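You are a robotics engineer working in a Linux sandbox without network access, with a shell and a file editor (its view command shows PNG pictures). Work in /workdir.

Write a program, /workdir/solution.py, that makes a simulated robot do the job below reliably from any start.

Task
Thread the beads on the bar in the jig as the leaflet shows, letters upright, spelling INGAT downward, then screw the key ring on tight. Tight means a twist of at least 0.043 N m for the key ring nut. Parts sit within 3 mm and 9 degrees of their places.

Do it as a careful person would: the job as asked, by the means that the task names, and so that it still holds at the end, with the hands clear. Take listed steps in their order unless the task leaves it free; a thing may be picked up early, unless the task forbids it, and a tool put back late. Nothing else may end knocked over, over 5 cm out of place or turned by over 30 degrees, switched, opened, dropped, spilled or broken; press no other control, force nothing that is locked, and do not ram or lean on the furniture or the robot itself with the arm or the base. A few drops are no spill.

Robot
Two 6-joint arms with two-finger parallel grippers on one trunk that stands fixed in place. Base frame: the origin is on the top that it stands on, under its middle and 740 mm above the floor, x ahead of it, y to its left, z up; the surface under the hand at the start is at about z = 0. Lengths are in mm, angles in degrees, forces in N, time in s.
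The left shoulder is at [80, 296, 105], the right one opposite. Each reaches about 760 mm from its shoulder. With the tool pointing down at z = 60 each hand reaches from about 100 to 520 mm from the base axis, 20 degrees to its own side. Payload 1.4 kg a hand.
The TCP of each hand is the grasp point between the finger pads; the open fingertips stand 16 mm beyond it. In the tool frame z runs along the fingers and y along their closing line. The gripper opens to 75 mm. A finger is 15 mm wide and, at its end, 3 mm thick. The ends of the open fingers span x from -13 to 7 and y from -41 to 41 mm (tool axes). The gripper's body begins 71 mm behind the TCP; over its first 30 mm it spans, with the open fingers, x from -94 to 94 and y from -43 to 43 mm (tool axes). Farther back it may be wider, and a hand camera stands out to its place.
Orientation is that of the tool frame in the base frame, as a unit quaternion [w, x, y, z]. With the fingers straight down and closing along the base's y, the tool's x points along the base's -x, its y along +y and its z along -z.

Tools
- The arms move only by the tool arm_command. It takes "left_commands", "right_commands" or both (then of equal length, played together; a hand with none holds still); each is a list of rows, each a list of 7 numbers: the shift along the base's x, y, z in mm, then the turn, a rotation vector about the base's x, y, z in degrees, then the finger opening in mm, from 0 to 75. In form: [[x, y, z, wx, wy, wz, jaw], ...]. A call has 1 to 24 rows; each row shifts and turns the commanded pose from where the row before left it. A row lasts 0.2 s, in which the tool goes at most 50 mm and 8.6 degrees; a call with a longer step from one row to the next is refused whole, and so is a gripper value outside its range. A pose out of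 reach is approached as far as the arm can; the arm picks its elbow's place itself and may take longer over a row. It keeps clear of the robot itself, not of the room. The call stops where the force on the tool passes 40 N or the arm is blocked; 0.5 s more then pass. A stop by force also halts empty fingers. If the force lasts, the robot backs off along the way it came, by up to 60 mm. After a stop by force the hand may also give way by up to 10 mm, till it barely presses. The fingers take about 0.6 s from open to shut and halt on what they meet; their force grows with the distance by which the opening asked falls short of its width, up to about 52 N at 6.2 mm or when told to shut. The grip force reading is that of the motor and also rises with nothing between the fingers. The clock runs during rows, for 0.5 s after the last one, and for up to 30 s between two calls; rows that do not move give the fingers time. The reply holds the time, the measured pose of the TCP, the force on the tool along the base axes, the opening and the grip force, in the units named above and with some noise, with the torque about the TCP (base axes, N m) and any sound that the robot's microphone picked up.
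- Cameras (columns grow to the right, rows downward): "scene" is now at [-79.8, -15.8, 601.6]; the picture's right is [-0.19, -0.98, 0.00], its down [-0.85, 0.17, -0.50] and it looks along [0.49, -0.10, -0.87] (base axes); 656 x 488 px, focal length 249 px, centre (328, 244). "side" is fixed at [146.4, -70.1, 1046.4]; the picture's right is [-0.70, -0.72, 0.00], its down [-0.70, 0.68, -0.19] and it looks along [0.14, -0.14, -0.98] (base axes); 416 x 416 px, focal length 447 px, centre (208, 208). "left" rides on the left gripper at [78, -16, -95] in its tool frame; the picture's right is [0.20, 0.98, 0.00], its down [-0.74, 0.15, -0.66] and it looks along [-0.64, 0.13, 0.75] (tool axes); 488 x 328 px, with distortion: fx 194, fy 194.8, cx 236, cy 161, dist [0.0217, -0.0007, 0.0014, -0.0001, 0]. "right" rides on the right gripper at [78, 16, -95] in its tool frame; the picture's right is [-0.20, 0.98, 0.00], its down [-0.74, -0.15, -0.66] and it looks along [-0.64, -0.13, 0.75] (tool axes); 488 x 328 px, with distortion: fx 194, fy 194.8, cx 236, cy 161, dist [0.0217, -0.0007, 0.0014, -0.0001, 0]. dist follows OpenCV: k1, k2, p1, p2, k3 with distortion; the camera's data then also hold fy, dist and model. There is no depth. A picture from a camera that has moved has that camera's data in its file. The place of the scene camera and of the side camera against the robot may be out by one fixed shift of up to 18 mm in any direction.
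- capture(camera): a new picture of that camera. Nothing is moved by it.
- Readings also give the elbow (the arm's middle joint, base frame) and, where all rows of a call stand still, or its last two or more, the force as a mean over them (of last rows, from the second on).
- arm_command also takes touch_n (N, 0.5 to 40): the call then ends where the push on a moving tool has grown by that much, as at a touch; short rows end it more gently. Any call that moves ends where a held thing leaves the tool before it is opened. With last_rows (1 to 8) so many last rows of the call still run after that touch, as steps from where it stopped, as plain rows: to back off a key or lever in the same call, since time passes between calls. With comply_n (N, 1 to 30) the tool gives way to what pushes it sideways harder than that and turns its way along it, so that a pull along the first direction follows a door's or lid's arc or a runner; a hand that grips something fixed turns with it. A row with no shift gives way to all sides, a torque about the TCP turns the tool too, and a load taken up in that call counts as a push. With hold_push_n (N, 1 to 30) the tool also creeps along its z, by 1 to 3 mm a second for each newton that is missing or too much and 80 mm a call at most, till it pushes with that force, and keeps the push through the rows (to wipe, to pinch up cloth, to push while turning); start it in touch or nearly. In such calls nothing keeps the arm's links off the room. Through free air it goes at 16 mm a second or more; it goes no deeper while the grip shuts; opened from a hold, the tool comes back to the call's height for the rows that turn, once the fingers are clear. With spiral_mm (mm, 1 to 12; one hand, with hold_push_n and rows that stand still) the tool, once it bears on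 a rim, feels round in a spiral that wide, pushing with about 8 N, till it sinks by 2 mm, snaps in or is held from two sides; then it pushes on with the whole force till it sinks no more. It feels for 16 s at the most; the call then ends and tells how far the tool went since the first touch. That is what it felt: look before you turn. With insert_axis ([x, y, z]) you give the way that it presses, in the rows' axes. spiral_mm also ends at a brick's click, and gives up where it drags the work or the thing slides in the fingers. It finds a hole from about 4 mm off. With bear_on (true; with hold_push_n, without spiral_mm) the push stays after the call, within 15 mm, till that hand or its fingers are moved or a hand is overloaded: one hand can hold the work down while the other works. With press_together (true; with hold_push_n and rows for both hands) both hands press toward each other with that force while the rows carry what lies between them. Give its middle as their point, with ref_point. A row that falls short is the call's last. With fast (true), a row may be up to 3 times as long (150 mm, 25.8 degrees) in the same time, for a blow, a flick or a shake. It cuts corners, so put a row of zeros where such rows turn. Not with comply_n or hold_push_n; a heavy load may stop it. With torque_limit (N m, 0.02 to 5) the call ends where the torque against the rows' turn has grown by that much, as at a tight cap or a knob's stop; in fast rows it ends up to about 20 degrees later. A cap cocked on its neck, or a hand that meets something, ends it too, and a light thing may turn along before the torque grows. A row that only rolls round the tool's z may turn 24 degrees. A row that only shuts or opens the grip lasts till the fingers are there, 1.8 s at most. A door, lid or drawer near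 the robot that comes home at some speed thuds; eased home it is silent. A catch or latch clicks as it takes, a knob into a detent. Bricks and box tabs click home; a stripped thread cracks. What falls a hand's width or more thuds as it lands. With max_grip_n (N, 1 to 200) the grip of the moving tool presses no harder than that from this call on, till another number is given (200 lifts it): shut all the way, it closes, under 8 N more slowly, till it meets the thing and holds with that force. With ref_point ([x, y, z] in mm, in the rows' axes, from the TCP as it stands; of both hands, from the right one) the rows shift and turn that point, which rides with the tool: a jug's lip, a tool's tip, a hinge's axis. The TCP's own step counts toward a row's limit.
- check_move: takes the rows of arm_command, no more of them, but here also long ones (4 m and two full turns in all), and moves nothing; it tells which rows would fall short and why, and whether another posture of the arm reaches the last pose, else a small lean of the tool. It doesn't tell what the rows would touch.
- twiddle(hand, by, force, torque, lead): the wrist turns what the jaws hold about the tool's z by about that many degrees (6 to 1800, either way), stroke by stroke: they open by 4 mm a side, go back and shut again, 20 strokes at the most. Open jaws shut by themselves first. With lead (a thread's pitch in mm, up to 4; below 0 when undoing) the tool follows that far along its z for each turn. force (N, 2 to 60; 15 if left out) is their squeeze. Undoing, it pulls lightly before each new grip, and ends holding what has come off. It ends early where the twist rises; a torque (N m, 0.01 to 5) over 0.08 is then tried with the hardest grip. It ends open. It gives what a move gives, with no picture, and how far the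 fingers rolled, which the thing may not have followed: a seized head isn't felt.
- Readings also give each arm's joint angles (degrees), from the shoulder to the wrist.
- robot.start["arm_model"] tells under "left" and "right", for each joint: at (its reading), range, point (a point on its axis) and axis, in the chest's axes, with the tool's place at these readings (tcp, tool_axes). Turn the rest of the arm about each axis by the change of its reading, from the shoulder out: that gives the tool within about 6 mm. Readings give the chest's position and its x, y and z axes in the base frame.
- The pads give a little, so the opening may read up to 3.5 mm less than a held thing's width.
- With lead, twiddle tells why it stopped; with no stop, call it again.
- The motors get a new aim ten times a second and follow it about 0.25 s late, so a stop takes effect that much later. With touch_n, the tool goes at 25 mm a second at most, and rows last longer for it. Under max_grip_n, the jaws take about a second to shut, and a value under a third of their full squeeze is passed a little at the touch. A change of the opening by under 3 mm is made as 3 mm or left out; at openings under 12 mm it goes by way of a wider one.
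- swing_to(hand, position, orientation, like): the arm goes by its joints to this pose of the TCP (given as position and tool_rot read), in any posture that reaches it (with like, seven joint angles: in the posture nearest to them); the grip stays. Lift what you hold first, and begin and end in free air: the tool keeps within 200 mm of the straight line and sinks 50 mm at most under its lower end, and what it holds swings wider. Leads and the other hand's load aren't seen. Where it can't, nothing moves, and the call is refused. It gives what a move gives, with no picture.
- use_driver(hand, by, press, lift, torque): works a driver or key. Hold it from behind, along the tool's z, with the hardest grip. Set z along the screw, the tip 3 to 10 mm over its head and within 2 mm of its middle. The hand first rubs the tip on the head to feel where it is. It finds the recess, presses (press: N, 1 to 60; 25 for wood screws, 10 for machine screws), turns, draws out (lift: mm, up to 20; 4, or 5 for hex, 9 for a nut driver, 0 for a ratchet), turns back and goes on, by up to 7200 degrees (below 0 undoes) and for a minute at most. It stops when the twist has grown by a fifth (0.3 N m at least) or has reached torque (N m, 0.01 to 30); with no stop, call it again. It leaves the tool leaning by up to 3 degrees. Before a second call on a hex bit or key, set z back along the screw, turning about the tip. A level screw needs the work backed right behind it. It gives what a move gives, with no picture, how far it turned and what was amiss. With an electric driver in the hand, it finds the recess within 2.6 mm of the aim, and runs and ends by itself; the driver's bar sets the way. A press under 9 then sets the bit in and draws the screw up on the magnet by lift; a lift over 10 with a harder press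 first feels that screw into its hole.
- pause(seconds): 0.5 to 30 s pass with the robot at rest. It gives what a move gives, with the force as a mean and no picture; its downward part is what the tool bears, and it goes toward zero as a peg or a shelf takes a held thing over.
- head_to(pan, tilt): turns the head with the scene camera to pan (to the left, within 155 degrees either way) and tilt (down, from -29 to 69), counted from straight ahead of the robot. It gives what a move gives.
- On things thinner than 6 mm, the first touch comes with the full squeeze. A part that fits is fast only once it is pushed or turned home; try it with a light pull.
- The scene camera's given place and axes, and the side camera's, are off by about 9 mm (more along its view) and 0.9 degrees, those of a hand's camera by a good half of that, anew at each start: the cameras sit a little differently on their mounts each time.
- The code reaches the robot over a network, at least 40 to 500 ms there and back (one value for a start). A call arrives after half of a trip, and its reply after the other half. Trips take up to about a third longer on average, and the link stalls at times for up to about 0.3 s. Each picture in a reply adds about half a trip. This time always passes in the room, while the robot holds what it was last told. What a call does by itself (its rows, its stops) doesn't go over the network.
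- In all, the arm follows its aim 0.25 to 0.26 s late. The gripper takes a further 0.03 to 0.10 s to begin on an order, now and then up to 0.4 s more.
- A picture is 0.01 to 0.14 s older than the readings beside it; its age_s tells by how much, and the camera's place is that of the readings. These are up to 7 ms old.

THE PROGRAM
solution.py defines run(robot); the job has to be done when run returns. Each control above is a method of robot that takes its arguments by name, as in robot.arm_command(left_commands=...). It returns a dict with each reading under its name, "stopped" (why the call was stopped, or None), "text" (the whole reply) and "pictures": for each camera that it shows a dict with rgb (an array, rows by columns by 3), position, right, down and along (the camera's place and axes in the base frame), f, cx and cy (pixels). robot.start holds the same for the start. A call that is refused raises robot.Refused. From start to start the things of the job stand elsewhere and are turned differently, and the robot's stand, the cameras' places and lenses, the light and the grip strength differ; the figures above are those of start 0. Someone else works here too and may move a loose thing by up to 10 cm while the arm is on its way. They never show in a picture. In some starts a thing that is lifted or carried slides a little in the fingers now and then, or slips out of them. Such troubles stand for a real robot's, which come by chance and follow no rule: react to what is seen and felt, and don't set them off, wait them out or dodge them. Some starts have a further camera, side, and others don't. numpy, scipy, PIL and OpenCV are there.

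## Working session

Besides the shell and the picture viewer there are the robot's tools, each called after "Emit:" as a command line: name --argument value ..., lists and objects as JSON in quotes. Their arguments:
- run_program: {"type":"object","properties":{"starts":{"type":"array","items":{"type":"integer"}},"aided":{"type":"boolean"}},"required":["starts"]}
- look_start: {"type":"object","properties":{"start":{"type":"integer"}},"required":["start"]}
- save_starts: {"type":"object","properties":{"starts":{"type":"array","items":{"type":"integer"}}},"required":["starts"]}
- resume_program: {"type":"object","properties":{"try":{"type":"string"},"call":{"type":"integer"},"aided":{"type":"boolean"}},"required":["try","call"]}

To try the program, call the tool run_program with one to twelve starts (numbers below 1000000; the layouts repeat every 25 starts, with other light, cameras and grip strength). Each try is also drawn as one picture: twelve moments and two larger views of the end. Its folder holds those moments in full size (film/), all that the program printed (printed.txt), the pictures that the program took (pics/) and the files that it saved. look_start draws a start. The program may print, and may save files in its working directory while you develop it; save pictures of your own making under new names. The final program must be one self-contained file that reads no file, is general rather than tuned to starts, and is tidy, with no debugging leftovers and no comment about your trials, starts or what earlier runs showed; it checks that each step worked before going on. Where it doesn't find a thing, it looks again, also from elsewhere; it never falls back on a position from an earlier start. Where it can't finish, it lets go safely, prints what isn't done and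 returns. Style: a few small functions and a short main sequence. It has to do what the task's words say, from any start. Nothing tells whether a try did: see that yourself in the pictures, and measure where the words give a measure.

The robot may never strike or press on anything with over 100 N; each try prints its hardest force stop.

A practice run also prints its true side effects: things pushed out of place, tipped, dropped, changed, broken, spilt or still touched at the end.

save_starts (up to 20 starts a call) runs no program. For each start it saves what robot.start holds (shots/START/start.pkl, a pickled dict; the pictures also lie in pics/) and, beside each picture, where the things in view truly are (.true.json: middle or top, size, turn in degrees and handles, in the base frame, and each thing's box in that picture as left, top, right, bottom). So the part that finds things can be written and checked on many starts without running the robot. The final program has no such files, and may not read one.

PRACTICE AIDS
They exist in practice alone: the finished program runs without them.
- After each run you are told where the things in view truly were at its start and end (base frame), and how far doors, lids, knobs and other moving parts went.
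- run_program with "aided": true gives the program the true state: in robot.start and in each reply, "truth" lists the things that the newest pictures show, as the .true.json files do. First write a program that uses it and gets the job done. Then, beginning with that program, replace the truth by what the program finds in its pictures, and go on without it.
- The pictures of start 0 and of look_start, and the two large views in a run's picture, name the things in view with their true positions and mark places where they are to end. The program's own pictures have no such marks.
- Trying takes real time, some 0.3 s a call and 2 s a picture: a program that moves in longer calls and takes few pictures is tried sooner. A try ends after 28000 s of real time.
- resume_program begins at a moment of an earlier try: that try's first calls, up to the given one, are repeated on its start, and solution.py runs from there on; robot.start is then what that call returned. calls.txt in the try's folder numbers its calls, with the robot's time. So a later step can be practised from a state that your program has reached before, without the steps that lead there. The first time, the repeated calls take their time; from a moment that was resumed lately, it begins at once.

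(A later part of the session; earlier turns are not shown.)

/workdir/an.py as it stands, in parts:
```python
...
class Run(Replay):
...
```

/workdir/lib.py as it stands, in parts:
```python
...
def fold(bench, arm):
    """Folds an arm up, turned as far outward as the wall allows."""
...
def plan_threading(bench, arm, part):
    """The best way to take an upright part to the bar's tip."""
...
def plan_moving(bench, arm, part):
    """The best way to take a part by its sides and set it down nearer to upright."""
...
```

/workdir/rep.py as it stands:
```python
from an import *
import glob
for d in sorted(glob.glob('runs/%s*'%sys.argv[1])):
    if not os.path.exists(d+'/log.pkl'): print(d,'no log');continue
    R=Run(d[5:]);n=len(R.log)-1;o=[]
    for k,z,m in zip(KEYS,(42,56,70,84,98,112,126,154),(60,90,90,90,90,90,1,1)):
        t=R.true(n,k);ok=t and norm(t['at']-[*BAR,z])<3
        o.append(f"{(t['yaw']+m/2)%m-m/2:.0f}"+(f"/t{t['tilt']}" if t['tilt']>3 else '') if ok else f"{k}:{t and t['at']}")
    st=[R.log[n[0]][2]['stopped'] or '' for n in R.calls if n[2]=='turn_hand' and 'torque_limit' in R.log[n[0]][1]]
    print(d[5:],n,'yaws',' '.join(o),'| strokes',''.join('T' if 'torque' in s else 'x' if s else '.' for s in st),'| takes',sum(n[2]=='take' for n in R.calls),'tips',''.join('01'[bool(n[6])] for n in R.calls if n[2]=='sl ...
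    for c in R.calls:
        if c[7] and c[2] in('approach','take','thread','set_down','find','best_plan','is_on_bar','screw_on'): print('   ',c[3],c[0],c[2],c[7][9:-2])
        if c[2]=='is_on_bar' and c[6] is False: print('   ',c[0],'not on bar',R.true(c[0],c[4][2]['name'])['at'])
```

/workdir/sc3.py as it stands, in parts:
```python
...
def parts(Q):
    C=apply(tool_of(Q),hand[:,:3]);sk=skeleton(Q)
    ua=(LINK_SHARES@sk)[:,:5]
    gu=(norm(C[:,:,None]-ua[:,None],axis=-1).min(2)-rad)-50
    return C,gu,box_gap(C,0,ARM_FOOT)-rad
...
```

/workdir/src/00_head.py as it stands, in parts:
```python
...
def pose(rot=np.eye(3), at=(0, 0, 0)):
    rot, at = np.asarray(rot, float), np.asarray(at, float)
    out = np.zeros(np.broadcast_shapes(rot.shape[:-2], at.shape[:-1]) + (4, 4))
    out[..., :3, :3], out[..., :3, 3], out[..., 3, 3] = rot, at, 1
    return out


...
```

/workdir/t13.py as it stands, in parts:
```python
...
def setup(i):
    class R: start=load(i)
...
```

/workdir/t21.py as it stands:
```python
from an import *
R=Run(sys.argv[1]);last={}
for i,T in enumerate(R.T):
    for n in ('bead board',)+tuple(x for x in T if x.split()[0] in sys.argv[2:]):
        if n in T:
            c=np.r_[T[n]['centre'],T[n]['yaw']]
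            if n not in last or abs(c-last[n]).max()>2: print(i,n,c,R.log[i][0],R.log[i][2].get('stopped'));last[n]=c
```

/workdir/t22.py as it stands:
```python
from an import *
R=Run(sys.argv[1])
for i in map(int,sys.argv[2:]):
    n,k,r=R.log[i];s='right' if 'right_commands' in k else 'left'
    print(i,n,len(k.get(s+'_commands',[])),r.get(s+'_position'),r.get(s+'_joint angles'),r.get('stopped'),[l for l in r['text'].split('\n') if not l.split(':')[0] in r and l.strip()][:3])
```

```bash
cd /workdir && export OMP_NUM_THREADS=1 OPENBLAS_NUM_THREADS=1; python3 rep.py 038 | cut -c1-170; python3 t21.py 038_start117 key | cut -c1-200 | head -30; python3 an.py 038_start117 240 425 find,inspect,locate,approach,take,carry,set_down,best_plan,free_hand,slip_over_tip,thread | cut -c1-200 | head -70
```

```text
038_start110 383 yaws 3 -4 -4 -4 -2 -3 0 0 | strokes ............TT | takes 9 tips 11111111
038_start116 753 yaws -1 0 8 2 -1 1 0/t180 key:[284.3 -60.8   8. ] | strokes  | takes 10 tips 1111111
    321 321 approach no free way for the left arm
    376 388 take the fingers do not get around the key ring
    414 414 best_plan there is no way to take the key ring
    430 430 best_plan there is no way to take the key ring
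    441 453 take the fingers do not get around the key ring
    500 500 best_plan there is no way to take the key ring
    551 551 best_plan there is no way to take the key ring
    585 585 best_plan there is no way to take the key ring
    596 596 best_plan there is no way to take the key ring
    644 644 best_plan there is no way to take the key ring
    659 659 best_plan there is no way to take the key ring
    661 750 find the key ring is not to be found
038_start117 420 yaws 3 1 1 1 2 -1 0 key:[-193.7  195.2   13. ] | strokes  | takes 9 tips 1111111
    232 244 take the fingers do not get around the key ring
    300 416 find the key ring is not to be found
038_start119 445 yaws -3 -6 0 -3 -1 -2 0 0 | strokes ............TT | takes 12 tips 11111111
    190 202 take the fingers do not get around the white bead
0 bead board [ 297. -191.   15.  -45.] start None
0 key ring nut [ 238. -259.   15.  105.] start None
234 key ring nut [ 239. -258.   13.  108.] arm_command None
281 key ring nut [ 239. -260.   14.  104.] arm_command None
282 key ring nut [ 239. -259.   13.   98.] arm_command None
287 key ring nut [ 236. -260.   13.   98.] arm_command None
290 key ring nut [ 232. -260.   51.   98.] arm_command None
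291 key ring nut [ 284. -165.  153.   65.] arm_command None
292 key ring nut [132. -60.  50.  27.] arm_command None
294 key ring nut [132. -59.  18.  27.] arm_command None
296 key ring nut [133. -56.  15.  27.] arm_command None
300 key ring nut [133. -58.  54.  27.] arm_command None
301 key ring nut [144. -59.  46.  42.] arm_command None
303 key ring nut [145. -38.  60. 120.] arm_command None
305 key ring nut [141.  -2.  45.  97.] arm_command None
307 key ring nut [223. -20. 147.  26.] arm_command None
308 key ring nut [139.  16.  50.  -4.] arm_command None
310 key ring nut [119. -96. 107.  26.] arm_command None
311 key ring nut [107. -75. 126.  24.] arm_command None
313 key ring nut [  64. -102.  127.   35.] arm_command None
315 key ring nut [150.  -9. 122.  68.] arm_command None
317 key ring nut [ 134. -158.  122.   41.] arm_command None
319 key ring nut [204. -82. 119. -21.] arm_command None
321 key ring nut [ 290. -118.   55.    7.] arm_command None
323 key ring nut [311. -93.  51. 106.] arm_command None
326 key ring nut [308. -81.  40.  56.] arm_command None
328 key ring nut [108.   1.  74. 156.] arm_command None
330 key ring nut [239.  28. 114. 135.] arm_command None
332 key ring nut [196.  70.  53.  46.] arm_command None
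333 key ring nut [  20. -166.  124.   72.] arm_command None
232-244 take  Trouble('the fingers do not get around the key ring')
244-246 free_hand  
246-252F inspect key ring True [  0.9 -99.8  14.8] e[-0.3 -0.3 -0.2] tilt 90/90 dyaw 1 
246-252F find key ring None [  0.9 -99.8  14.8] e[-0.3 -0.3 -0.2] tilt 90/90 dyaw 1 
252-252F best_plan ease 8.0 threads False jaw 22.52711374126462 
252-257 approach key ring False [  0.4 -98.4  14.8] e[ 1.3  0.1 -0.2] tilt 90/90 dyaw -13 
257-257 best_plan ease 2.5 threads False jaw 27.0 
257-261 approach key ring False [  1.2 -99.4  14.8] e[-0.1  0.6 -0.2] tilt 90/90 dyaw -1 
261-261 best_plan ease 8.0 threads False jaw 21.90726324323387 
261-265 approach key ring False [  0.7 -99.8  14.8] e[-0.7  0.3 -0.2] tilt 90/90 dyaw -0 
265-267 free_hand  
267-272F inspect key ring True [  0.7 -99.5  14.8] e[-0.8  0.5 -0.2] tilt 90/90 dyaw 0 
267-272F find key ring None [  0.7 -99.5  14.8] e[-0.8  0.5 -0.2] tilt 90/90 dyaw 0 
272-272F best_plan ease 8.0 threads False jaw 22.14107839554545 
272-276F approach key ring True [ -0.5 -98.1  14.8] e[ 0.1 -0.8  0.8] tilt 90/95 dyaw -12 
276-290 take None jaw 20.9 held [ 1.5 -0.8 12.9] e[1.7 4.  1.8] tilt 91/102 dyaw -1 true [  2.8 -74.8  51. ] 
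290-293F carry None jaw 20.9 held [ 1.5 -0.8 12.9] e[ 3.3 -0.9  1.8] tilt 91/101 dyaw -0 true [-209.3   -4.    50. ] 
290-300 set_down  
302-302F locate key ring False [-219.7  -17.8   14.8] e[ -6.5  -6.9 -30.2] tilt 90/109 dyaw -16 
304-304F locate key ring True [-251.8   -0.6   14.8] e[-45.    7.2 -45.2] tilt 90/110 dyaw 61 
306-306F locate key ring True [-272.4   31.    14.8] e[-35.   18.  -30.2] tilt 90/115 dyaw 71 
309-309F locate key ring False [-272.4   31.    14.8] e[-20.9   6.7 -35.2] tilt 90/90 dyaw -8 
300-309F inspect key ring None [-272.4   31.    14.8] e[-20.9   6.7 -35.2] tilt 90/90 dyaw -8 Trouble('no free way for the right arm')
312-312F locate key ring False  none 
314-314F locate key ring False  none 
316-316F locate key ring False  none 
318-318F locate key ring False  none 
320-320F locate key ring True [-74.3  54.   14.8] e[  56.5   40.  -104.2] tilt 90/112 dyaw 78 
322-322F locate key ring False [-74.3  54.   14.8] e[-29.8   4.7 -40.2] tilt 90/108 dyaw 50 
325-325F locate key ring True [-94.5  82.9  14.8] e[-41.6  14.1 -37.2] tilt 90/119 dyaw 61 
327-327F locate key ring False [-94.5  82.9  14.8] e[-31.    7.8 -25.2] tilt 90/120 dyaw -69 
320-327F inspect key ring False [-94.5  82.9  14.8] e[-31.    7.8 -25.2] tilt 90/120 dyaw -69 
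329-329F locate key ring False  none 
331-331F locate key ring True [-289.8  127.6    6.8] e[-103.5   21.5 -107.2] tilt 90/92 dyaw 51 
331-332 inspect key ring None [-289.8  127.6    6.8] e[-43.4  22.2 -46.2] tilt 90/113 dyaw -40 Trouble('the right arm was stopped: out of reach')
335-335F locate key ring True [-260.7 -115.8   14.5] e[ -37.8   74.6 -105.5] tilt 90/108 dyaw -40 
337-337F locate key ring False [-260.7 -115.8   14.5] e[ -8.2 -20.1 -29.5] tilt 90/118 dyaw -25 
340-340F locate key ring True [-410.1 -118.9    7. ] e[-151.3   -8.6  -36.7] tilt 0/87 dyaw -15 
342-342u locate key ring True [-434.8  -82.3    6.8] e[-122.4   59.6  -95.2] tilt 90/92 dyaw -48 
335-344F inspect key ring None [-430.8  -76.6    6.8] e[-128.5   53.1 -108.2] tilt 90/89 dyaw 82 Trouble('no free way for the right arm')
347-347F locate key ring True [-169.4  148.5    6.8] e[ -78.6   58.4 -115.2] tilt 90/84 dyaw 54 
349-349F locate key ring False [-169.4  148.5    6.8] e[-20.6  16.  -40.2] tilt 90/108 dyaw -32 
351-351F locate key ring True [-202.6  175.8    6.8] e[-38.8  31.8 -46.2] tilt 90/87 dyaw 84 
353-353u locate key ring True [-207.5  229.9    6.8] e[-36.1  59.4 -31.2] tilt 90/112 dyaw -62 
355-355F locate key ring False [-207.5  229.9    6.8] e[ -5.7  47.4 -59.2] tilt 90/116 dyaw 3 
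357-357u locate key ring False [-207.5  229.9    6.8] e[-23.4  42.4 -36.2] tilt 90/88 dyaw -64 
347-357u inspect key ring False [-207.5  229.9    6.8] e[-23.4  42.4 -36.2] tilt 90/88 dyaw -64 
360-360F locate key ring False  none 
363-363u locate key ring True [-357.3 -124.     7. ] e[-163.6 -319.2    6.3] tilt 0/68 dyaw 77 
365-365F locate key ring True [-201.2  197.3    6.8] e[ 2.6 -5.  -6.2] tilt 90/68 dyaw -67 
363-365F inspect key ring None [-201.2  197.3    6.8] e[ 2.6 -5.  -6.2] tilt 90/68 dyaw -67 Trouble('no free way for the right arm')
368-368F locate key ring True [130.8 -17.3  14.8] e[ 315.9 -203.7    1.8] tilt 90/68 dyaw -76 
371-371F locate key ring False [130.8 -17.3  14.8] e[ 315.9 -203.7    1.8] tilt 90/68 dyaw -76 
373-373F locate key ring False [130.8 -17.3  14.8] e[ 315.9 -203.7    1.8] tilt 90/68 dyaw -76 
368-373F inspect key ring False [130.8 -17.3  14.8] e[ 315.9 -203.7    1.8] tilt 90/68 dyaw -76 
375-375F locate key ring True [-206.5  193.4    6.8] e[-4.1  7.  -6.2] tilt 90/68 dyaw 14 
375-378 inspect key ring None [-204.3  195.9    6.8] e[-0.1  7.2 -6.2] tilt 90/68 dyaw 1 Trouble('the right arm was stopped: out of reach')
380-380F locate key ring True [-209.6  192.4    6.8] e[-6.7  5.4 -6.2] tilt 90/68 dyaw 10 
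382-382F locate key ring False [-209.6  192.4    6.8] e[-6.7  5.4 -6.2] tilt 90/68 dyaw 10 
384-384F locate key ring False [-209.6  192.4    6.8] e[-6.7  5.4 -6.2] tilt 90/68 dyaw 10 
380-384F inspect key ring False [-209.6  192.4    6.8] e[-6.7  5.4 -6.2] tilt 90/68 dyaw 10 
387-387F locate key ring False  none 
389-389F locate key ring False  none 
391-391F locate key ring False  none 
393-393F locate key ring False  none 
395-395F locate key ring False  none 
397-397F locate key ring False  none 
399-399F locate key ring True [237.8 234.    7. ] e[431.6  38.8   6.3] tilt 0/68 dyaw -30 
402-402F locate key ring False [237.8 234.    7. ] e[431.6  38.8   6.3] tilt 0/68 dyaw -30 
405-405u locate key ring False [237.8 234.    7. ] e[431.6  38.8   6.3] tilt 0/68 dyaw -30 
```

View /workdir/runs/038_start117/film.png

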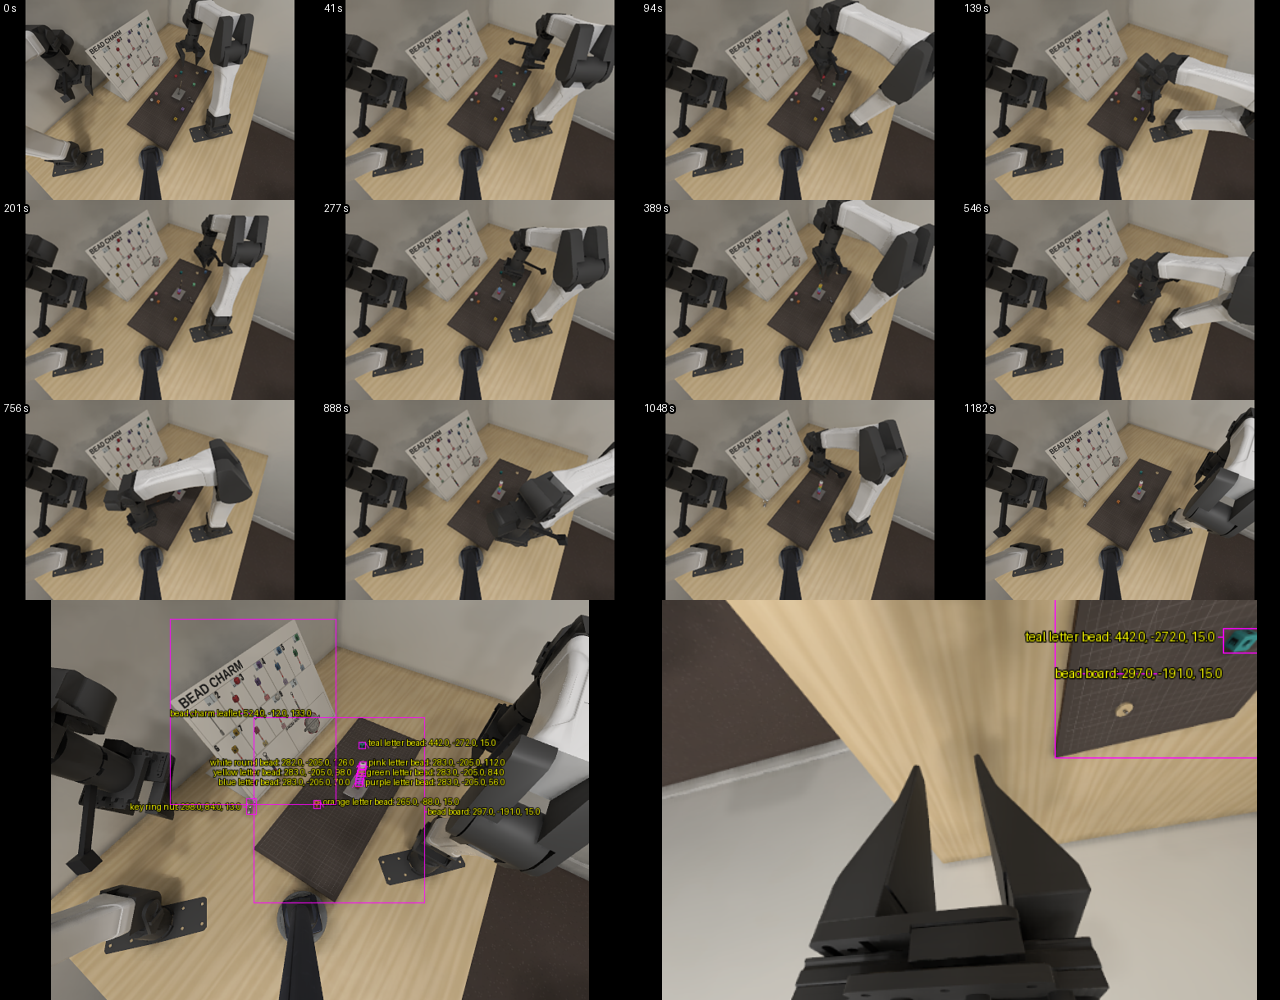

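```bash
cd /workdir && export OMP_NUM_THREADS=1 OPENBLAS_NUM_THREADS=1; python3 an.py 038_start117 215 245 | cut -c1-200; python3 t22.py 038_start117 $(seq 228 246) | cut -c1-200; cat w2.py; python3 w2.py 038_start117:key:222-302
```

```text
210-218 slip_over_tip True jaw 15.5 held [ 1.1 -0.  13.8] e[-0.9  0.   0.2] tilt 1/1 dyaw 30 true [  0.7  -0.5 139. ] 
205-220 thread  
220-222F is_on_bar white bead True  none 
193-222F mount  
225-225F recognise key ring 2.3 [ -1.5 -99.5  14.8] e[-0.2 -0.5 -0.2] tilt 90/90 dyaw -1 
225-225F examine key ring True [ -1.5 -99.5  14.8] e[-0.2 -0.5 -0.2] tilt 90/90 dyaw -1 
228-228F recognise key ring 2.3 [ -1.6 -98.9  14.8] e[-0.4  0.2 -0.2] tilt 90/90 dyaw -0 
228-228F examine key ring True [ -1.7 -99.2  14.8] e[-0.4 -0.2 -0.2] tilt 90/90 dyaw -0 
222-228F inspect key ring True [ -1.7 -99.2  14.8] e[-0.4 -0.2 -0.2] tilt 90/90 dyaw -0 
222-228F find key ring None [ -1.7 -99.2  14.8] e[-0.4 -0.2 -0.2] tilt 90/90 dyaw -0 
228-228F best_plan ease 8.0 threads False jaw 21.582537020821455 
230-230F recognise key ring 2.6 [ -1.9 -99.4  14.8] e[-0.6 -0.4 -0.2] tilt 90/90 dyaw -1 
230-230F examine key ring True [ -1.6 -99.3  14.8] e[-0.4 -0.3 -0.2] tilt 90/90 dyaw -0 
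232-232F recognise key ring 2.0 [ -2.1 -99.1  14.8] e[-0.6 -0.2 -0.2] tilt 90/90 dyaw -2 
232-232F examine key ring True [ -1.9 -99.2  14.8] e[-0.6 -0.2 -0.2] tilt 90/90 dyaw -1 
228-232F approach key ring True [ -1.9 -99.2  14.8] e[-0.6 -0.2 -0.2] tilt 90/90 dyaw -1 
232-244 take  Trouble('the fingers do not get around the key ring')
228 capture 0 None None None []
229 arm_command 20 [224.6, -253.8, 70.2] [35.7, -21.4, 0.0, 135.5, 64.7, 96.2, -68.6] None []
230 capture 0 None None None []
231 arm_command 9 [223.8, -254.3, 38.4] [35.8, -19.5, 0.0, 141.8, 56.7, 96.2, -69.3] None []
232 capture 0 None None None []
233 arm_command 6 [226.4, -254.8, 35.4] [35.8, -19.0, 0.0, 142.4, 55.2, 96.8, -68.8] None []
234 arm_command 5 [226.4, -254.8, 35.5] [35.8, -19.5, 0.0, 142.7, 55.0, 96.8, -68.8] None []
235 arm_command 5 [226.7, -254.6, 35.3] [35.7, -18.3, 0.0, 142.0, 55.3, 96.9, -67.8] None []
236 arm_command 5 [226.8, -254.7, 35.3] [35.8, -18.5, 0.0, 142.2, 55.2, 97.0, -67.9] None []
237 arm_command 5 [226.8, -254.8, 35.2] [35.9, -19.4, 0.0, 142.7, 54.8, 97.1, -68.3] None []
238 arm_command 5 [227.0, -254.9, 35.2] [35.7, -18.2, 0.0, 142.0, 55.2, 97.1, -67.7] None []
239 arm_command 5 [227.0, -254.9, 35.1] [35.8, -18.9, 0.0, 142.4, 54.9, 97.2, -67.9] None []
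240 arm_command 5 [227.5, -255.0, 35.2] [35.5, -17.5, 0.0, 141.5, 55.7, 96.9, -68.8] None []
241 arm_command 5 [227.5, -255.5, 34.9] [35.4, -19.0, 0.0, 142.5, 54.9, 96.9, -68.7] None []
242 arm_command 5 [227.8, -255.2, 35.2] [35.4, -17.5, 0.0, 141.5, 55.7, 96.9, -68.8] None []
243 arm_command 5 [227.6, -255.5, 35.0] [35.5, -19.2, 0.0, 142.6, 54.8, 97.0, -68.7] None []
244 arm_command 5 [228.0, -255.3, 35.2] [35.4, -17.7, 0.0, 141.6, 55.5, 97.0, -68.7] None []
245 arm_command 2 [228.0, -256.0, 36.0] [35.6, -17.7, 0.0, 141.5, 55.8, 97.3, -68.7] None []
246 arm_command 9 [229.0, -256.5, 59.9] [35.3, -19.0, 0.0, 136.8, 62.2, 97.4, -69.2] None []
from an import *
rows=[]
for spec in sys.argv[1:]:
    run,key,ids=spec.split(':');R=Run(run);row=[]
    lo,hi=map(int,ids.split('-'))
    for i in [i for i in R.looks if lo<=i<=hi][:7]:
        v=R.view(i);at=R.true(i,key)['at'];far=norm(v.pose[:3,3]-at);h=int(16*194/far)
        row.append(cv2.resize(zoom(v,v.rgb,at,h,1),(200,200),interpolation=cv2.INTER_CUBIC))
        print(i,round(far),end='; ')
    rows.append(np.hstack(row+[row[0]*0]*(7-len(row))))
cv2.imwrite('tmp/m.png',np.vstack(rows)[...,::-1])
222 245; 225 168; 228 163; 230 165; 232 137; 249 165; 252 177; 
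```

```bash
cd /workdir && export OMP_NUM_THREADS=1 OPENBLAS_NUM_THREADS=1; python3 t21.py 038_start116 key | cut -c1-200 | head -30; python3 an.py 038_start116 310 505 find,inspect,approach,take,carry,set_down,best_plan,slip_over_tip,thread | cut -c1-200 | head -70
```

```text
0 bead board [ 304.   57.   15. -135.] start None
0 key ring nut [  60. -100.   15.   15.] start None
377 key ring nut [  60. -103.   11.   14.] arm_command None
390 key ring nut [  60. -104.    7.   56.] arm_command None
446 key ring nut [  61. -103.    8.   60.] arm_command None
451 key ring nut [  60. -102.    8.   64.] arm_command None
308-310F inspect key ring None [287.6 -72.9   8. ] e[  1.8 -23.6  -7. ] tilt 90/90 dyaw 10 Trouble('no free way for the left arm')
315-321F inspect key ring True [275.9 -72.   14.8] e[ 0.4 -0.4 -0.2] tilt 90/90 dyaw 1 
267-321F find key ring None [275.9 -72.   14.8] e[ 0.4 -0.4 -0.2] tilt 90/90 dyaw 1 
321-321F best_plan ease 8.0 threads False jaw 21.79019742880361 
321-321F approach key ring None [275.9 -72.   14.8] e[ 0.4 -0.4 -0.2] tilt 90/90 dyaw 1 Trouble('no free way for the left arm')
323-328F inspect key ring None [275.5 -71.8  14.8] e[ 0.1 -0.3 -0.2] tilt 90/90 dyaw 0 Trouble('no free way for the left arm')
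336-341F inspect key ring False [ 327.9 -205.4    6.8] e[  57.3 -138.8   -8.2] tilt 90/90 dyaw -32 
344-348F inspect key ring None [385.9   6.5   6.8] e[94.9 59.7 -8.2] tilt 90/90 dyaw -21 Trouble('no free way for the left arm')
351-353F inspect key ring None [285.9 -73.4   6.8] e[ 4.9 -0.3 -8.2] tilt 90/90 dyaw 28 Trouble('no free way for the left arm')
355-357F inspect key ring None [286.8 -84.3   6.8] e[  8.1 -11.5  -8.2] tilt 90/90 dyaw 17 Trouble('no free way for the left arm')
363-371F inspect key ring True [275.9 -71.6  14.8] e[ 0.5 -0.1 -0.2] tilt 90/90 dyaw 1 
323-371F find key ring None [275.9 -71.6  14.8] e[ 0.5 -0.1 -0.2] tilt 90/90 dyaw 1 
371-371F best_plan ease 8.0 threads False jaw 21.66064741963943 
371-376F approach key ring True [276.1 -71.1  14.8] e[ 1.   0.3 -0.2] tilt 90/90 dyaw -1 
376-388 take  Trouble('the fingers do not get around the key ring')
390-399 inspect key ring None [284.5 -73.4  10.8] e[-1.  -1.7  3.8] tilt 90/88 dyaw -12 Trouble('the left arm was stopped: out of reach')
408-414F inspect key ring True [288.3 -72.    6.8] e[ 0.1 -0.6 -0.2] tilt 90/88 dyaw 1 
390-414F find key ring None [288.3 -72.    6.8] e[ 0.1 -0.6 -0.2] tilt 90/88 dyaw 1 
414-414F best_plan  Trouble('there is no way to take the key ring')
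416-416 inspect key ring None [288.3 -72.    6.8] e[ 0.1 -0.6 -0.2] tilt 90/88 dyaw 1 Trouble('no free way for the left arm')
419-421F inspect key ring None [288.5 -72.5   6.8] e[ 0.4 -1.1 -0.2] tilt 90/88 dyaw 0 Trouble('no free way for the left arm')
425-430F inspect key ring True [288.4 -71.8   6.8] e[ 0.1 -0.4 -0.2] tilt 90/88 dyaw 1 
416-430F find key ring None [288.4 -71.8   6.8] e[ 0.1 -0.4 -0.2] tilt 90/88 dyaw 1 
430-430F best_plan  Trouble('there is no way to take the key ring')
432-437F inspect key ring True [287.6 -71.5   6.8] e[-0.4 -0.1 -0.2] tilt 90/88 dyaw -0 
432-437F find key ring None [287.6 -71.5   6.8] e[-0.4 -0.1 -0.2] tilt 90/88 dyaw -0 
437-437F best_plan ease 5.1 threads False jaw 23.57150405703708 
437-441F approach key ring True [289.2 -71.6   6.8] e[ 0.4 -0.4 -0.2] tilt 90/89 dyaw 3 
441-453 take  Trouble('the fingers do not get around the key ring')
455-457F inspect key ring None [289.2 -71.6   6.8] e[ 1.8  1.1 -1.2] tilt 90/86 dyaw -4 Trouble('no free way for the left arm')
465-467F inspect key ring None [274.7 -73.8  14.8] e[-12.9 -24.9   6.8] tilt 90/86 dyaw -35 Trouble('no free way for the left arm')
475-480F inspect key ring False [ 308.9 -221.7    6.8] e[  36.9 -160.2   -1.2] tilt 90/86 dyaw 74 
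487-500F inspect key ring True [288.  -71.8   8. ] e[-0.1  0.7 -0. ] tilt 90/86 dyaw -1 
455-500F find key ring None [288.  -71.8   8. ] e[-0.1  0.7 -0. ] tilt 90/86 dyaw -1 
500-500F best_plan  Trouble('there is no way to take the key ring')
```

View /workdir/tmp/m.png

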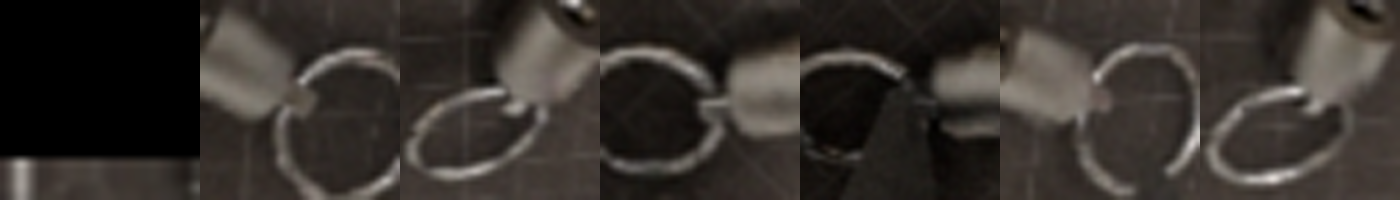

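View /workdir/runs/038_start116/film.png

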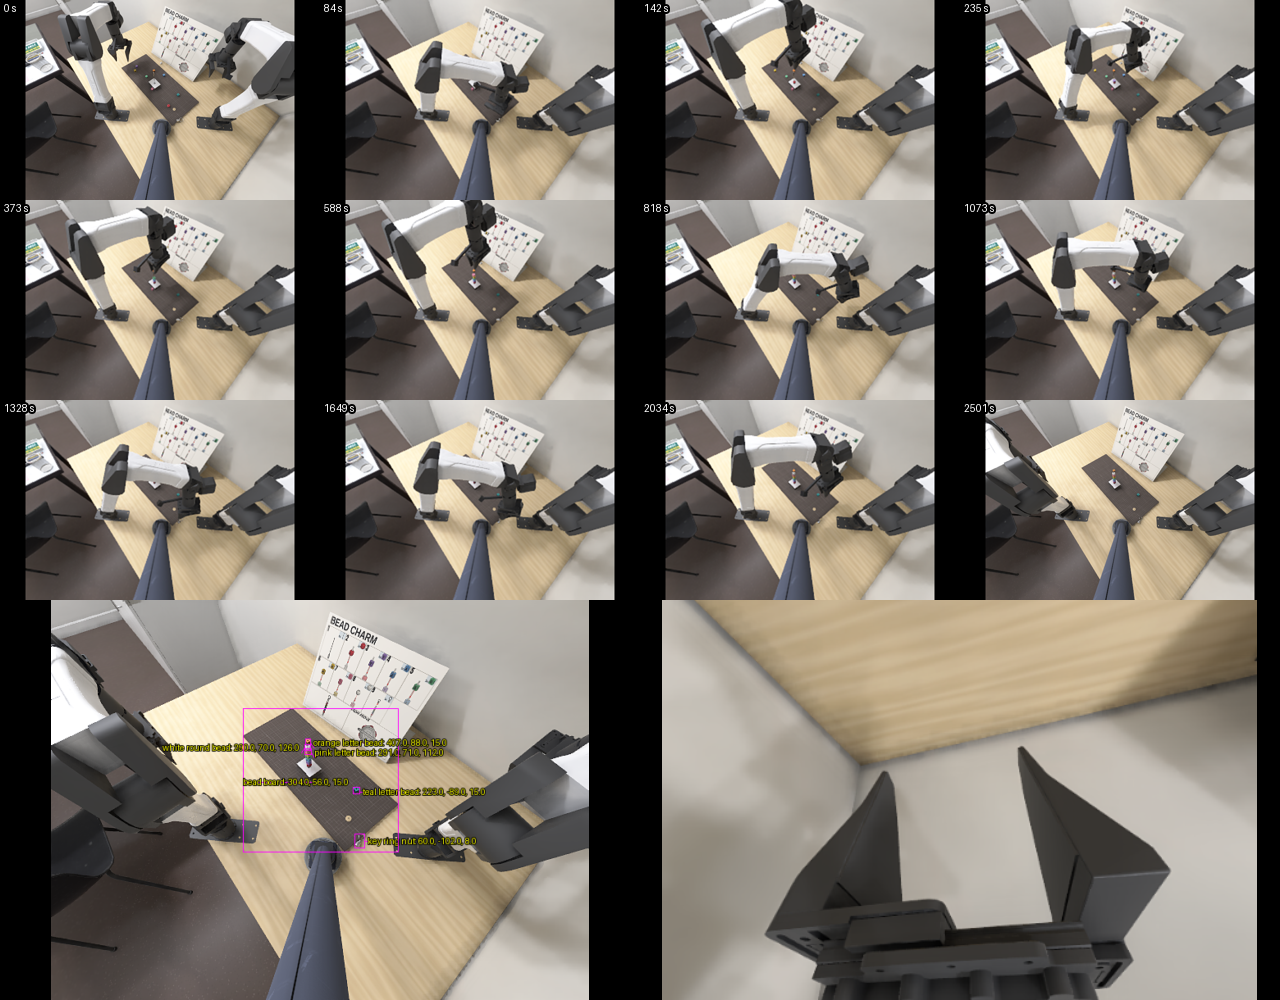

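```bash
cd /workdir && cat t13.py t12.py; ls shots | tr '\n' ' '; grep -n "helper\|arms\[1\]\|idle" src_old4/*.py src_old5/*.py | head -20
```

```text
exec(open('lib.py').read())
from tools import *
import os,time,sys
np.set_printoptions(precision=1,suppress=True,linewidth=200)
def setup(i):
    class R: start=load(i)
    b=Bench(R);t=truth(i);bb=t['bead board'];B=inv(pose(spin(Z,bb['yaw']),[*bb['centre'][:2],0]))
    for a in b.arms: a.stand=B@a.foot
    for p in b.parts:
        for n,x in t.items():
            if n.startswith(p.colour if p.shape!='nut' else 'key'):
                P=B@pose(spin(Z,x['yaw'])@spin(X,x['tilt']),x['centre'])@pose(at=-12.6*Z*(p.shape=='nut'));p.put(P);p.t=x
    return b
if __name__=='__main__':
  for i,c in [(1,'green'),(5,'blue'),(16,'pink'),(22,'steel'),(8,'white'),(19,'purple'),(23,'red'),(24,'purple'),(24,'yellow')]:
    b=setup(i);k=[p.colour for p in b.parts].index(c);p=b.parts[k]
    b.threaded=k
    for o in b.parts[:k]: o.pose=None
    print(i,c,p.pose[:3,3],'axis',p.pose[:3,2].round(2),'x',p.pose[:3,0].round(2),p.t['tilt'],'feet',[(a.side,a.stand[:2,3],norm(a.stand[:2,3]-p.pose[:2,3]).round()) for a in b.arms],'leaf',b.leaflet[:2,3])
    print('   near',[(o.colour,(o.pose[:2,3]-p.pose[:2,3])) for o in b.parts if o is not p and o.pose is not None and norm(o.pose[:2,3]-p.pose[:2,3])<70])
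from t13 import *
for i in sorted(map(int,os.listdir('shots'))):
    if i in(25,26) or (sys.argv[1:] and str(i) not in sys.argv[1:]): continue
    b=setup(i);a1=b.arms[1];a1.send=lambda path,**k:(setattr(a1,"q",path[-1]),True)[1];fold(b,a1)
    out=[];t0=time.time();near=[]
    for k,p in enumerate(b.parts[:8]):
        b.threaded=k
        if p.pose is None: continue
        near.append([norm(a.stand[:2,3]-p.pose[:2,3]) for a in b.arms])
        seq=''
        for step in range(5):
            try: P=best_plan(b,b.arms[0],p)
            except Trouble: seq+='FAIL%s'%np.round(near[-1]);break
            if P.threads: seq+=f'T{P.ease:.0f}';break
            seq+=f"M{'p' if abs(P.jaw-p.width-SPARE)>1e-6 else ''}{P.ease:.0f} ";p.put(p.resting(P.end)[0])
        if not(seq[0]=='T' and float(seq[1:])>=2): out.append(f'{p.colour}:{seq}')
        p.pose=None
    near=np.array(near);print(i,near.min(0).round(),near[:,0].max().round(),' | '.join(out),round(time.time()-t0,1))
0 1 10 12 13 14 15 16 17 19 2 20 21 22 23 24 25 26 3 36 4 5 6 7 8 9 src_old5/65_find.py:55:    """Folds the idle arm away, calibrates the other and notes where the parts lie."""
src_old5/65_find.py:56:    fold(bench, bench.arms[1])
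```

```bash
cd /workdir && export OMP_NUM_THREADS=1 OPENBLAS_NUM_THREADS=1; cat > t27.py <<'EOF'
from t13 import *
def folded(b,a):
    a.send=lambda path,**k:(setattr(a,"q",path[-1]),True)[1];fold(b,a)
for i in sorted(map(int,os.listdir('shots'))):
    if i in(25,26) or (sys.argv[1:] and str(i) not in sys.argv[1:]): continue
    b=setup(i);[folded(b,a) for a in b.arms]
    b.threaded=7
    for o in b.parts[:7]: o.pose=None
    p=b.parts[7]
    if p.pose is None: print(i,'none');continue
    o=f"{i} nut {p.pose[:3,3]} tilt {p.t['tilt']} far {[round(norm(a.stand[:2,3]-p.pose[:2,3])) for a in b.arms]} "
    for a in b.arms:
        t0=time.time();o+=f" | {a.side} T {plan_threading(b,a,p).ease:.1f} M {plan_moving(b,a,p).ease:.1f}"
    print(o)
EOF
python3 t27.py
```

```text
0 nut [ 266.  -100.8   15. ] tilt 90 far [431, 876]  | right T -inf M 8.0 | left T -inf M -inf
1 nut [-95.5 -89.3  15. ] tilt 90 far [273, 547]  | left T -inf M 7.8 | right T -inf M 6.4
2 nut [ 94.9 -65.2  15. ] tilt 90 far [329, 688]  | right T -inf M 8.0 | left T -inf M -inf
3 nut [261.6 -62.7  15. ] tilt 90 far [384, 217]  | left T -inf M -inf | right T -inf M 8.0
4 nut [  25.9 -104.9   15. ] tilt 90 far [241, 440]  | left T -inf M 7.8 | right T -inf M 8.0
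5 nut [ 92.3 -97.7  15. ] tilt 90 far [339, 681]  | right T -inf M 8.0 | left T -inf M -inf
6 nut [-86.1 -69.7  15. ] tilt 90 far [183, 539]  | right T -inf M 7.8 | left T -inf M 8.0
7 nut [272.6  53.5  15. ] tilt 90 far [541, 841]  | right T -inf M 8.0 | left T -inf M -inf
8 none
9 nut [295.6 -86.6   7.9] tilt 85 far [483, 887]  | right T -inf M 8.0 | left T -inf M -inf
10 nut [ 67.7 -77.2  15. ] tilt 90 far [269, 618]  | right T -inf M 7.8 | left T -inf M -inf
12 nut [137.3 -68.9  15. ] tilt 90 far [318, 350]  | left T -inf M 8.0 | right T -inf M 7.6
13 nut [241.8  20.7  15. ] tilt 90 far [496, 814]  | right T -inf M 8.0 | left T -inf M -inf
14 nut [98.2 99.7 15. ] tilt 90 far [437, 614]  | right T -inf M 8.0 | left T -inf M -inf
15 nut [288.5  57.4   6.8] tilt 89 far [517, 807]  | right T -inf M 2.8 | left T -inf M -inf
16 nut [277.2 -72.4  15. ] tilt 90 far [388, 212]  | left T -inf M -inf | right T -inf M 2.8
17 nut [   0.1 -100.7   15. ] tilt 90 far [170, 586]  | right T -inf M 0.3 | left T -inf M -inf
19 nut [135.1 -88.   15. ] tilt 90 far [342, 671]  | right T -inf M 8.0 | left T -inf M -inf
20 nut [87.1 44.  15. ] tilt 90 far [382, 608]  | right T -inf M 8.0 | left T -inf M -inf
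21 nut [260.  55.  15.] tilt 90 far [532, 828]  | right T -inf M 8.0 | left T -inf M -inf
22 nut [-50.6 -17.5  15. ] tilt 90 far [279, 487]  | right T -inf M -inf | left T -inf M -inf
23 nut [ 267.5 -112.1   15. ] tilt 90 far [470, 854]  | right T -inf M 8.0 | left T -inf M -inf
24 nut [-51.7  82.5  15. ] tilt 90 far [339, 522]  | right T -inf M 8.0 | left T -inf M 8.0
36 nut [141.8 -93.4  15. ] tilt 90 far [347, 741]  | right T -inf M 7.8 | left T -inf M -inf
```

```bash
cd /workdir && export OMP_NUM_THREADS=1 OPENBLAS_NUM_THREADS=1; cat > s6.py <<'EOF'
from an import *
import glob
for d in sorted(glob.glob('runs/0[23][0-9]*')):
    if not os.path.exists(d+'/log.pkl'): continue
    try: R=Run(d[5:])
    except Exception as e: continue
    for n in R.calls:
        if n[2]=='take':
            part=[x for x in n[4] if isinstance(x,dict) and 'name' in x][0];plan=[x for x in n[4] if isinstance(x,tuple)][0]
            if abs(plan[2]-27)>1e-6 and abs(plan[2]-30)>1e-6:
                arm=[x for x in n[5] if isinstance(x,dict) and 'side' in x][0]
                print(d[5:],n[3],part['name'],part['pose'][:3,3],'jaw %.1f'%plan[2],'closing',plan[1][:3,1],'tool z',plan[1][:3,2],'at',plan[1][:3,3],'open',arm['opening'],n[7])
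EOF
python3 s6.py | cut -c1-230; python3 t12.py 2>&1 | cut -c1-200
```

```text
020_start101 129 green bead [-45.3   0.3  15. ] jaw 25.9 closing [ 0.3 -0.9  0. ] tool z [ 0.1  0.  -1. ] at [-5.8 -2.  12.9] open 13.9 None
027_start101 154 green bead [-45.2   0.2  15. ] jaw 26.5 closing [ 0.4 -0.9  0. ] tool z [ 0.  0. -1.] at [-4.6 -2.1 13. ] open 13.6 None
028_start101 109 green bead [-45.4   0.1  15. ] jaw 26.6 closing [ 0.4 -0.9  0. ] tool z [ 0.1  0.  -1. ] at [-5.5 -2.6 12.9] open 13.9 None
029_start105 112 blue bead [298.9 107.3   7. ] jaw 26.5 closing [0.4 0.9 0. ] tool z [ 0.6 -0.3 -0.8] at [-6.9  3.1 10.6] open 14.0 None
032_start100 265 green bead [ -58.9 -125.5    7. ] jaw 24.6 closing [-1.  -0.2  0. ] tool z [ 0.  0. -1.] at [-0.2  1.  13. ] open 24.2 Trouble('the fingers do not get around the green bead')
032_start100 289 green bead [ -59.1 -125.5    7. ] jaw 24.5 closing [-1.  -0.2  0. ] tool z [ 0.  0. -1.] at [-0.2  1.  13. ] open 13.8 None
033_start103 237 key ring [257.1 -63.8  14.8] jaw 22.2 closing [-0.1  0.  -1. ] tool z [ 0.4 -0.9 -0. ] at [-3.8 12.5 -0.4] open 23.8 Trouble('the fingers do not get around the key ring')
033_start103 264 key ring [261.7 -61.6  14.8] jaw 23.0 closing [-0.1  0.   1. ] tool z [ 0.1 -1.   0. ] at [-2.2 12.8 -1.5] open 23.8 Trouble('the fingers do not get around the key ring')
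033_start103 291 key ring [264.2 -61.5  14.8] jaw 22.2 closing [-0.1  0.  -1. ] tool z [ 0.3 -1.  -0. ] at [-2.7 12.8 -0.4] open 21.1 Trouble('the fingers do not get around the key ring')
033_start103 314 key ring [265.7 -58.5  14.8] jaw 22.2 closing [-0.1  0.   1. ] tool z [-0.2 -1.   0. ] at [ 1.1 13.  -0.9] open 19.8 None
033_start105 86 blue bead [298.6 107.5   9.1] jaw 30.6 closing [-0.4  0.4 -0.8] tool z [0.2 0.9 0.4] at [ -3.2 -11.7  -4.6] open 18.5 None
036_start103 248 key ring [260.1 -62.3  14.8] jaw 22.4 closing [-0.1  0.  -1. ] tool z [ 0.4 -0.9 -0. ] at [-4.8 12.1 -0.2] open 20.5 None
038_start116 376 key ring [276.1 -71.1  14.8] jaw 21.7 closing [ 0.  0. -1.] tool z [-0.3 -1.  -0. ] at [ 4.6 12.2 -0.7] open 20.8 Trouble('the fingers do not get around the key ring')
038_start116 441 key ring [289.2 -71.6   6.8] jaw 23.6 closing [ 0.2 -0.1  1. ] tool z [ 0.9  0.4 -0.1] at [-11.7  -5.8   0.7] open 25.2 Trouble('the fingers do not get around the key ring')
038_start117 232 key ring [ -1.9 -99.2  14.8] jaw 21.6 closing [ 0.  0. -1.] tool z [-0.2  1.   0. ] at [  1.1 -13.   -0.8] open 22.7 Trouble('the fingers do not get around the key ring')
038_start117 276 key ring [ -0.5 -98.1  14.8] jaw 22.1 closing [-0.1 -0.  -1. ] tool z [-0.6  0.8  0. ] at [  7.4 -10.7  -1. ] open 20.9 None
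0 [144. 370.] 456.0 green:M7 T8 | white:M8 T8 | steel:M8 M8 T5 1.7
1 [216. 258.] 510.0 green:Mp8 T8 | white:M5 T8 | steel:M8 T5 1.3
2 [229. 303.] 477.0 purple:M7 M8 T8 | steel:M8 M8 T5 1.5
3 [257. 170.] 496.0 steel:Mp8 M8 T5 1.0
4 [241. 336.] 458.0 steel:M8 T5 0.5
5 [247. 359.] 630.0 blue:Mp8 M7 T8 | steel:M8 M8 T5 1.5
6 [126. 294.] 479.0 purple:Mp8 T8 | green:M5 T8 | pink:Mp7 T8 | steel:M8 T5 2.4
7 [303. 308.] 541.0 steel:M8 T5 0.5
8 [244. 344.] 439.0 blue:M8 T8 0.5
9 [204. 394.] 483.0 steel:M8 T5 0.5
10 [229. 315.] 379.0 steel:M8 T5 0.5
12 [177. 349.] 540.0 red:M8 T8 | purple:M8 T8 | steel:M8 M8 T5 1.3
13 [218. 338.] 497.0 steel:M8 M8 T5 0.8
14 [167. 456.] 453.0 green:M8 M8 T8 | steel:M8 M8 T5 1.3
15 [282. 290.] 517.0 steel:M3 M8 T5 0.7
16 [291. 212.] 505.0 pink:M2 T8 | steel:Mp8 M8 T5 1.1
17 [167. 423.] 373.0 steel:Mp8 M8 T5 1.2
19 [219. 330.] 456.0 steel:M8 M8 T5 0.7
20 [254. 289.] 524.0 pink:M4 M8 T8 | steel:M8 T5 0.8
21 [225. 394.] 532.0 steel:M8 T5 0.4
22 [179. 286.] 444.0 steel:Mp8 M8 T5 0.7
23 [230. 280.] 509.0 red:M4 T8 | purple:M8 M8 T8 | yellow:M7 M8 T8 | steel:M8 M7 T5 2.1
24 [162. 522.] 395.0 yellow:M8 T8 | steel:M8 T5 0.8
36 [309. 296.] 522.0 steel:M8 T5 0.5
```

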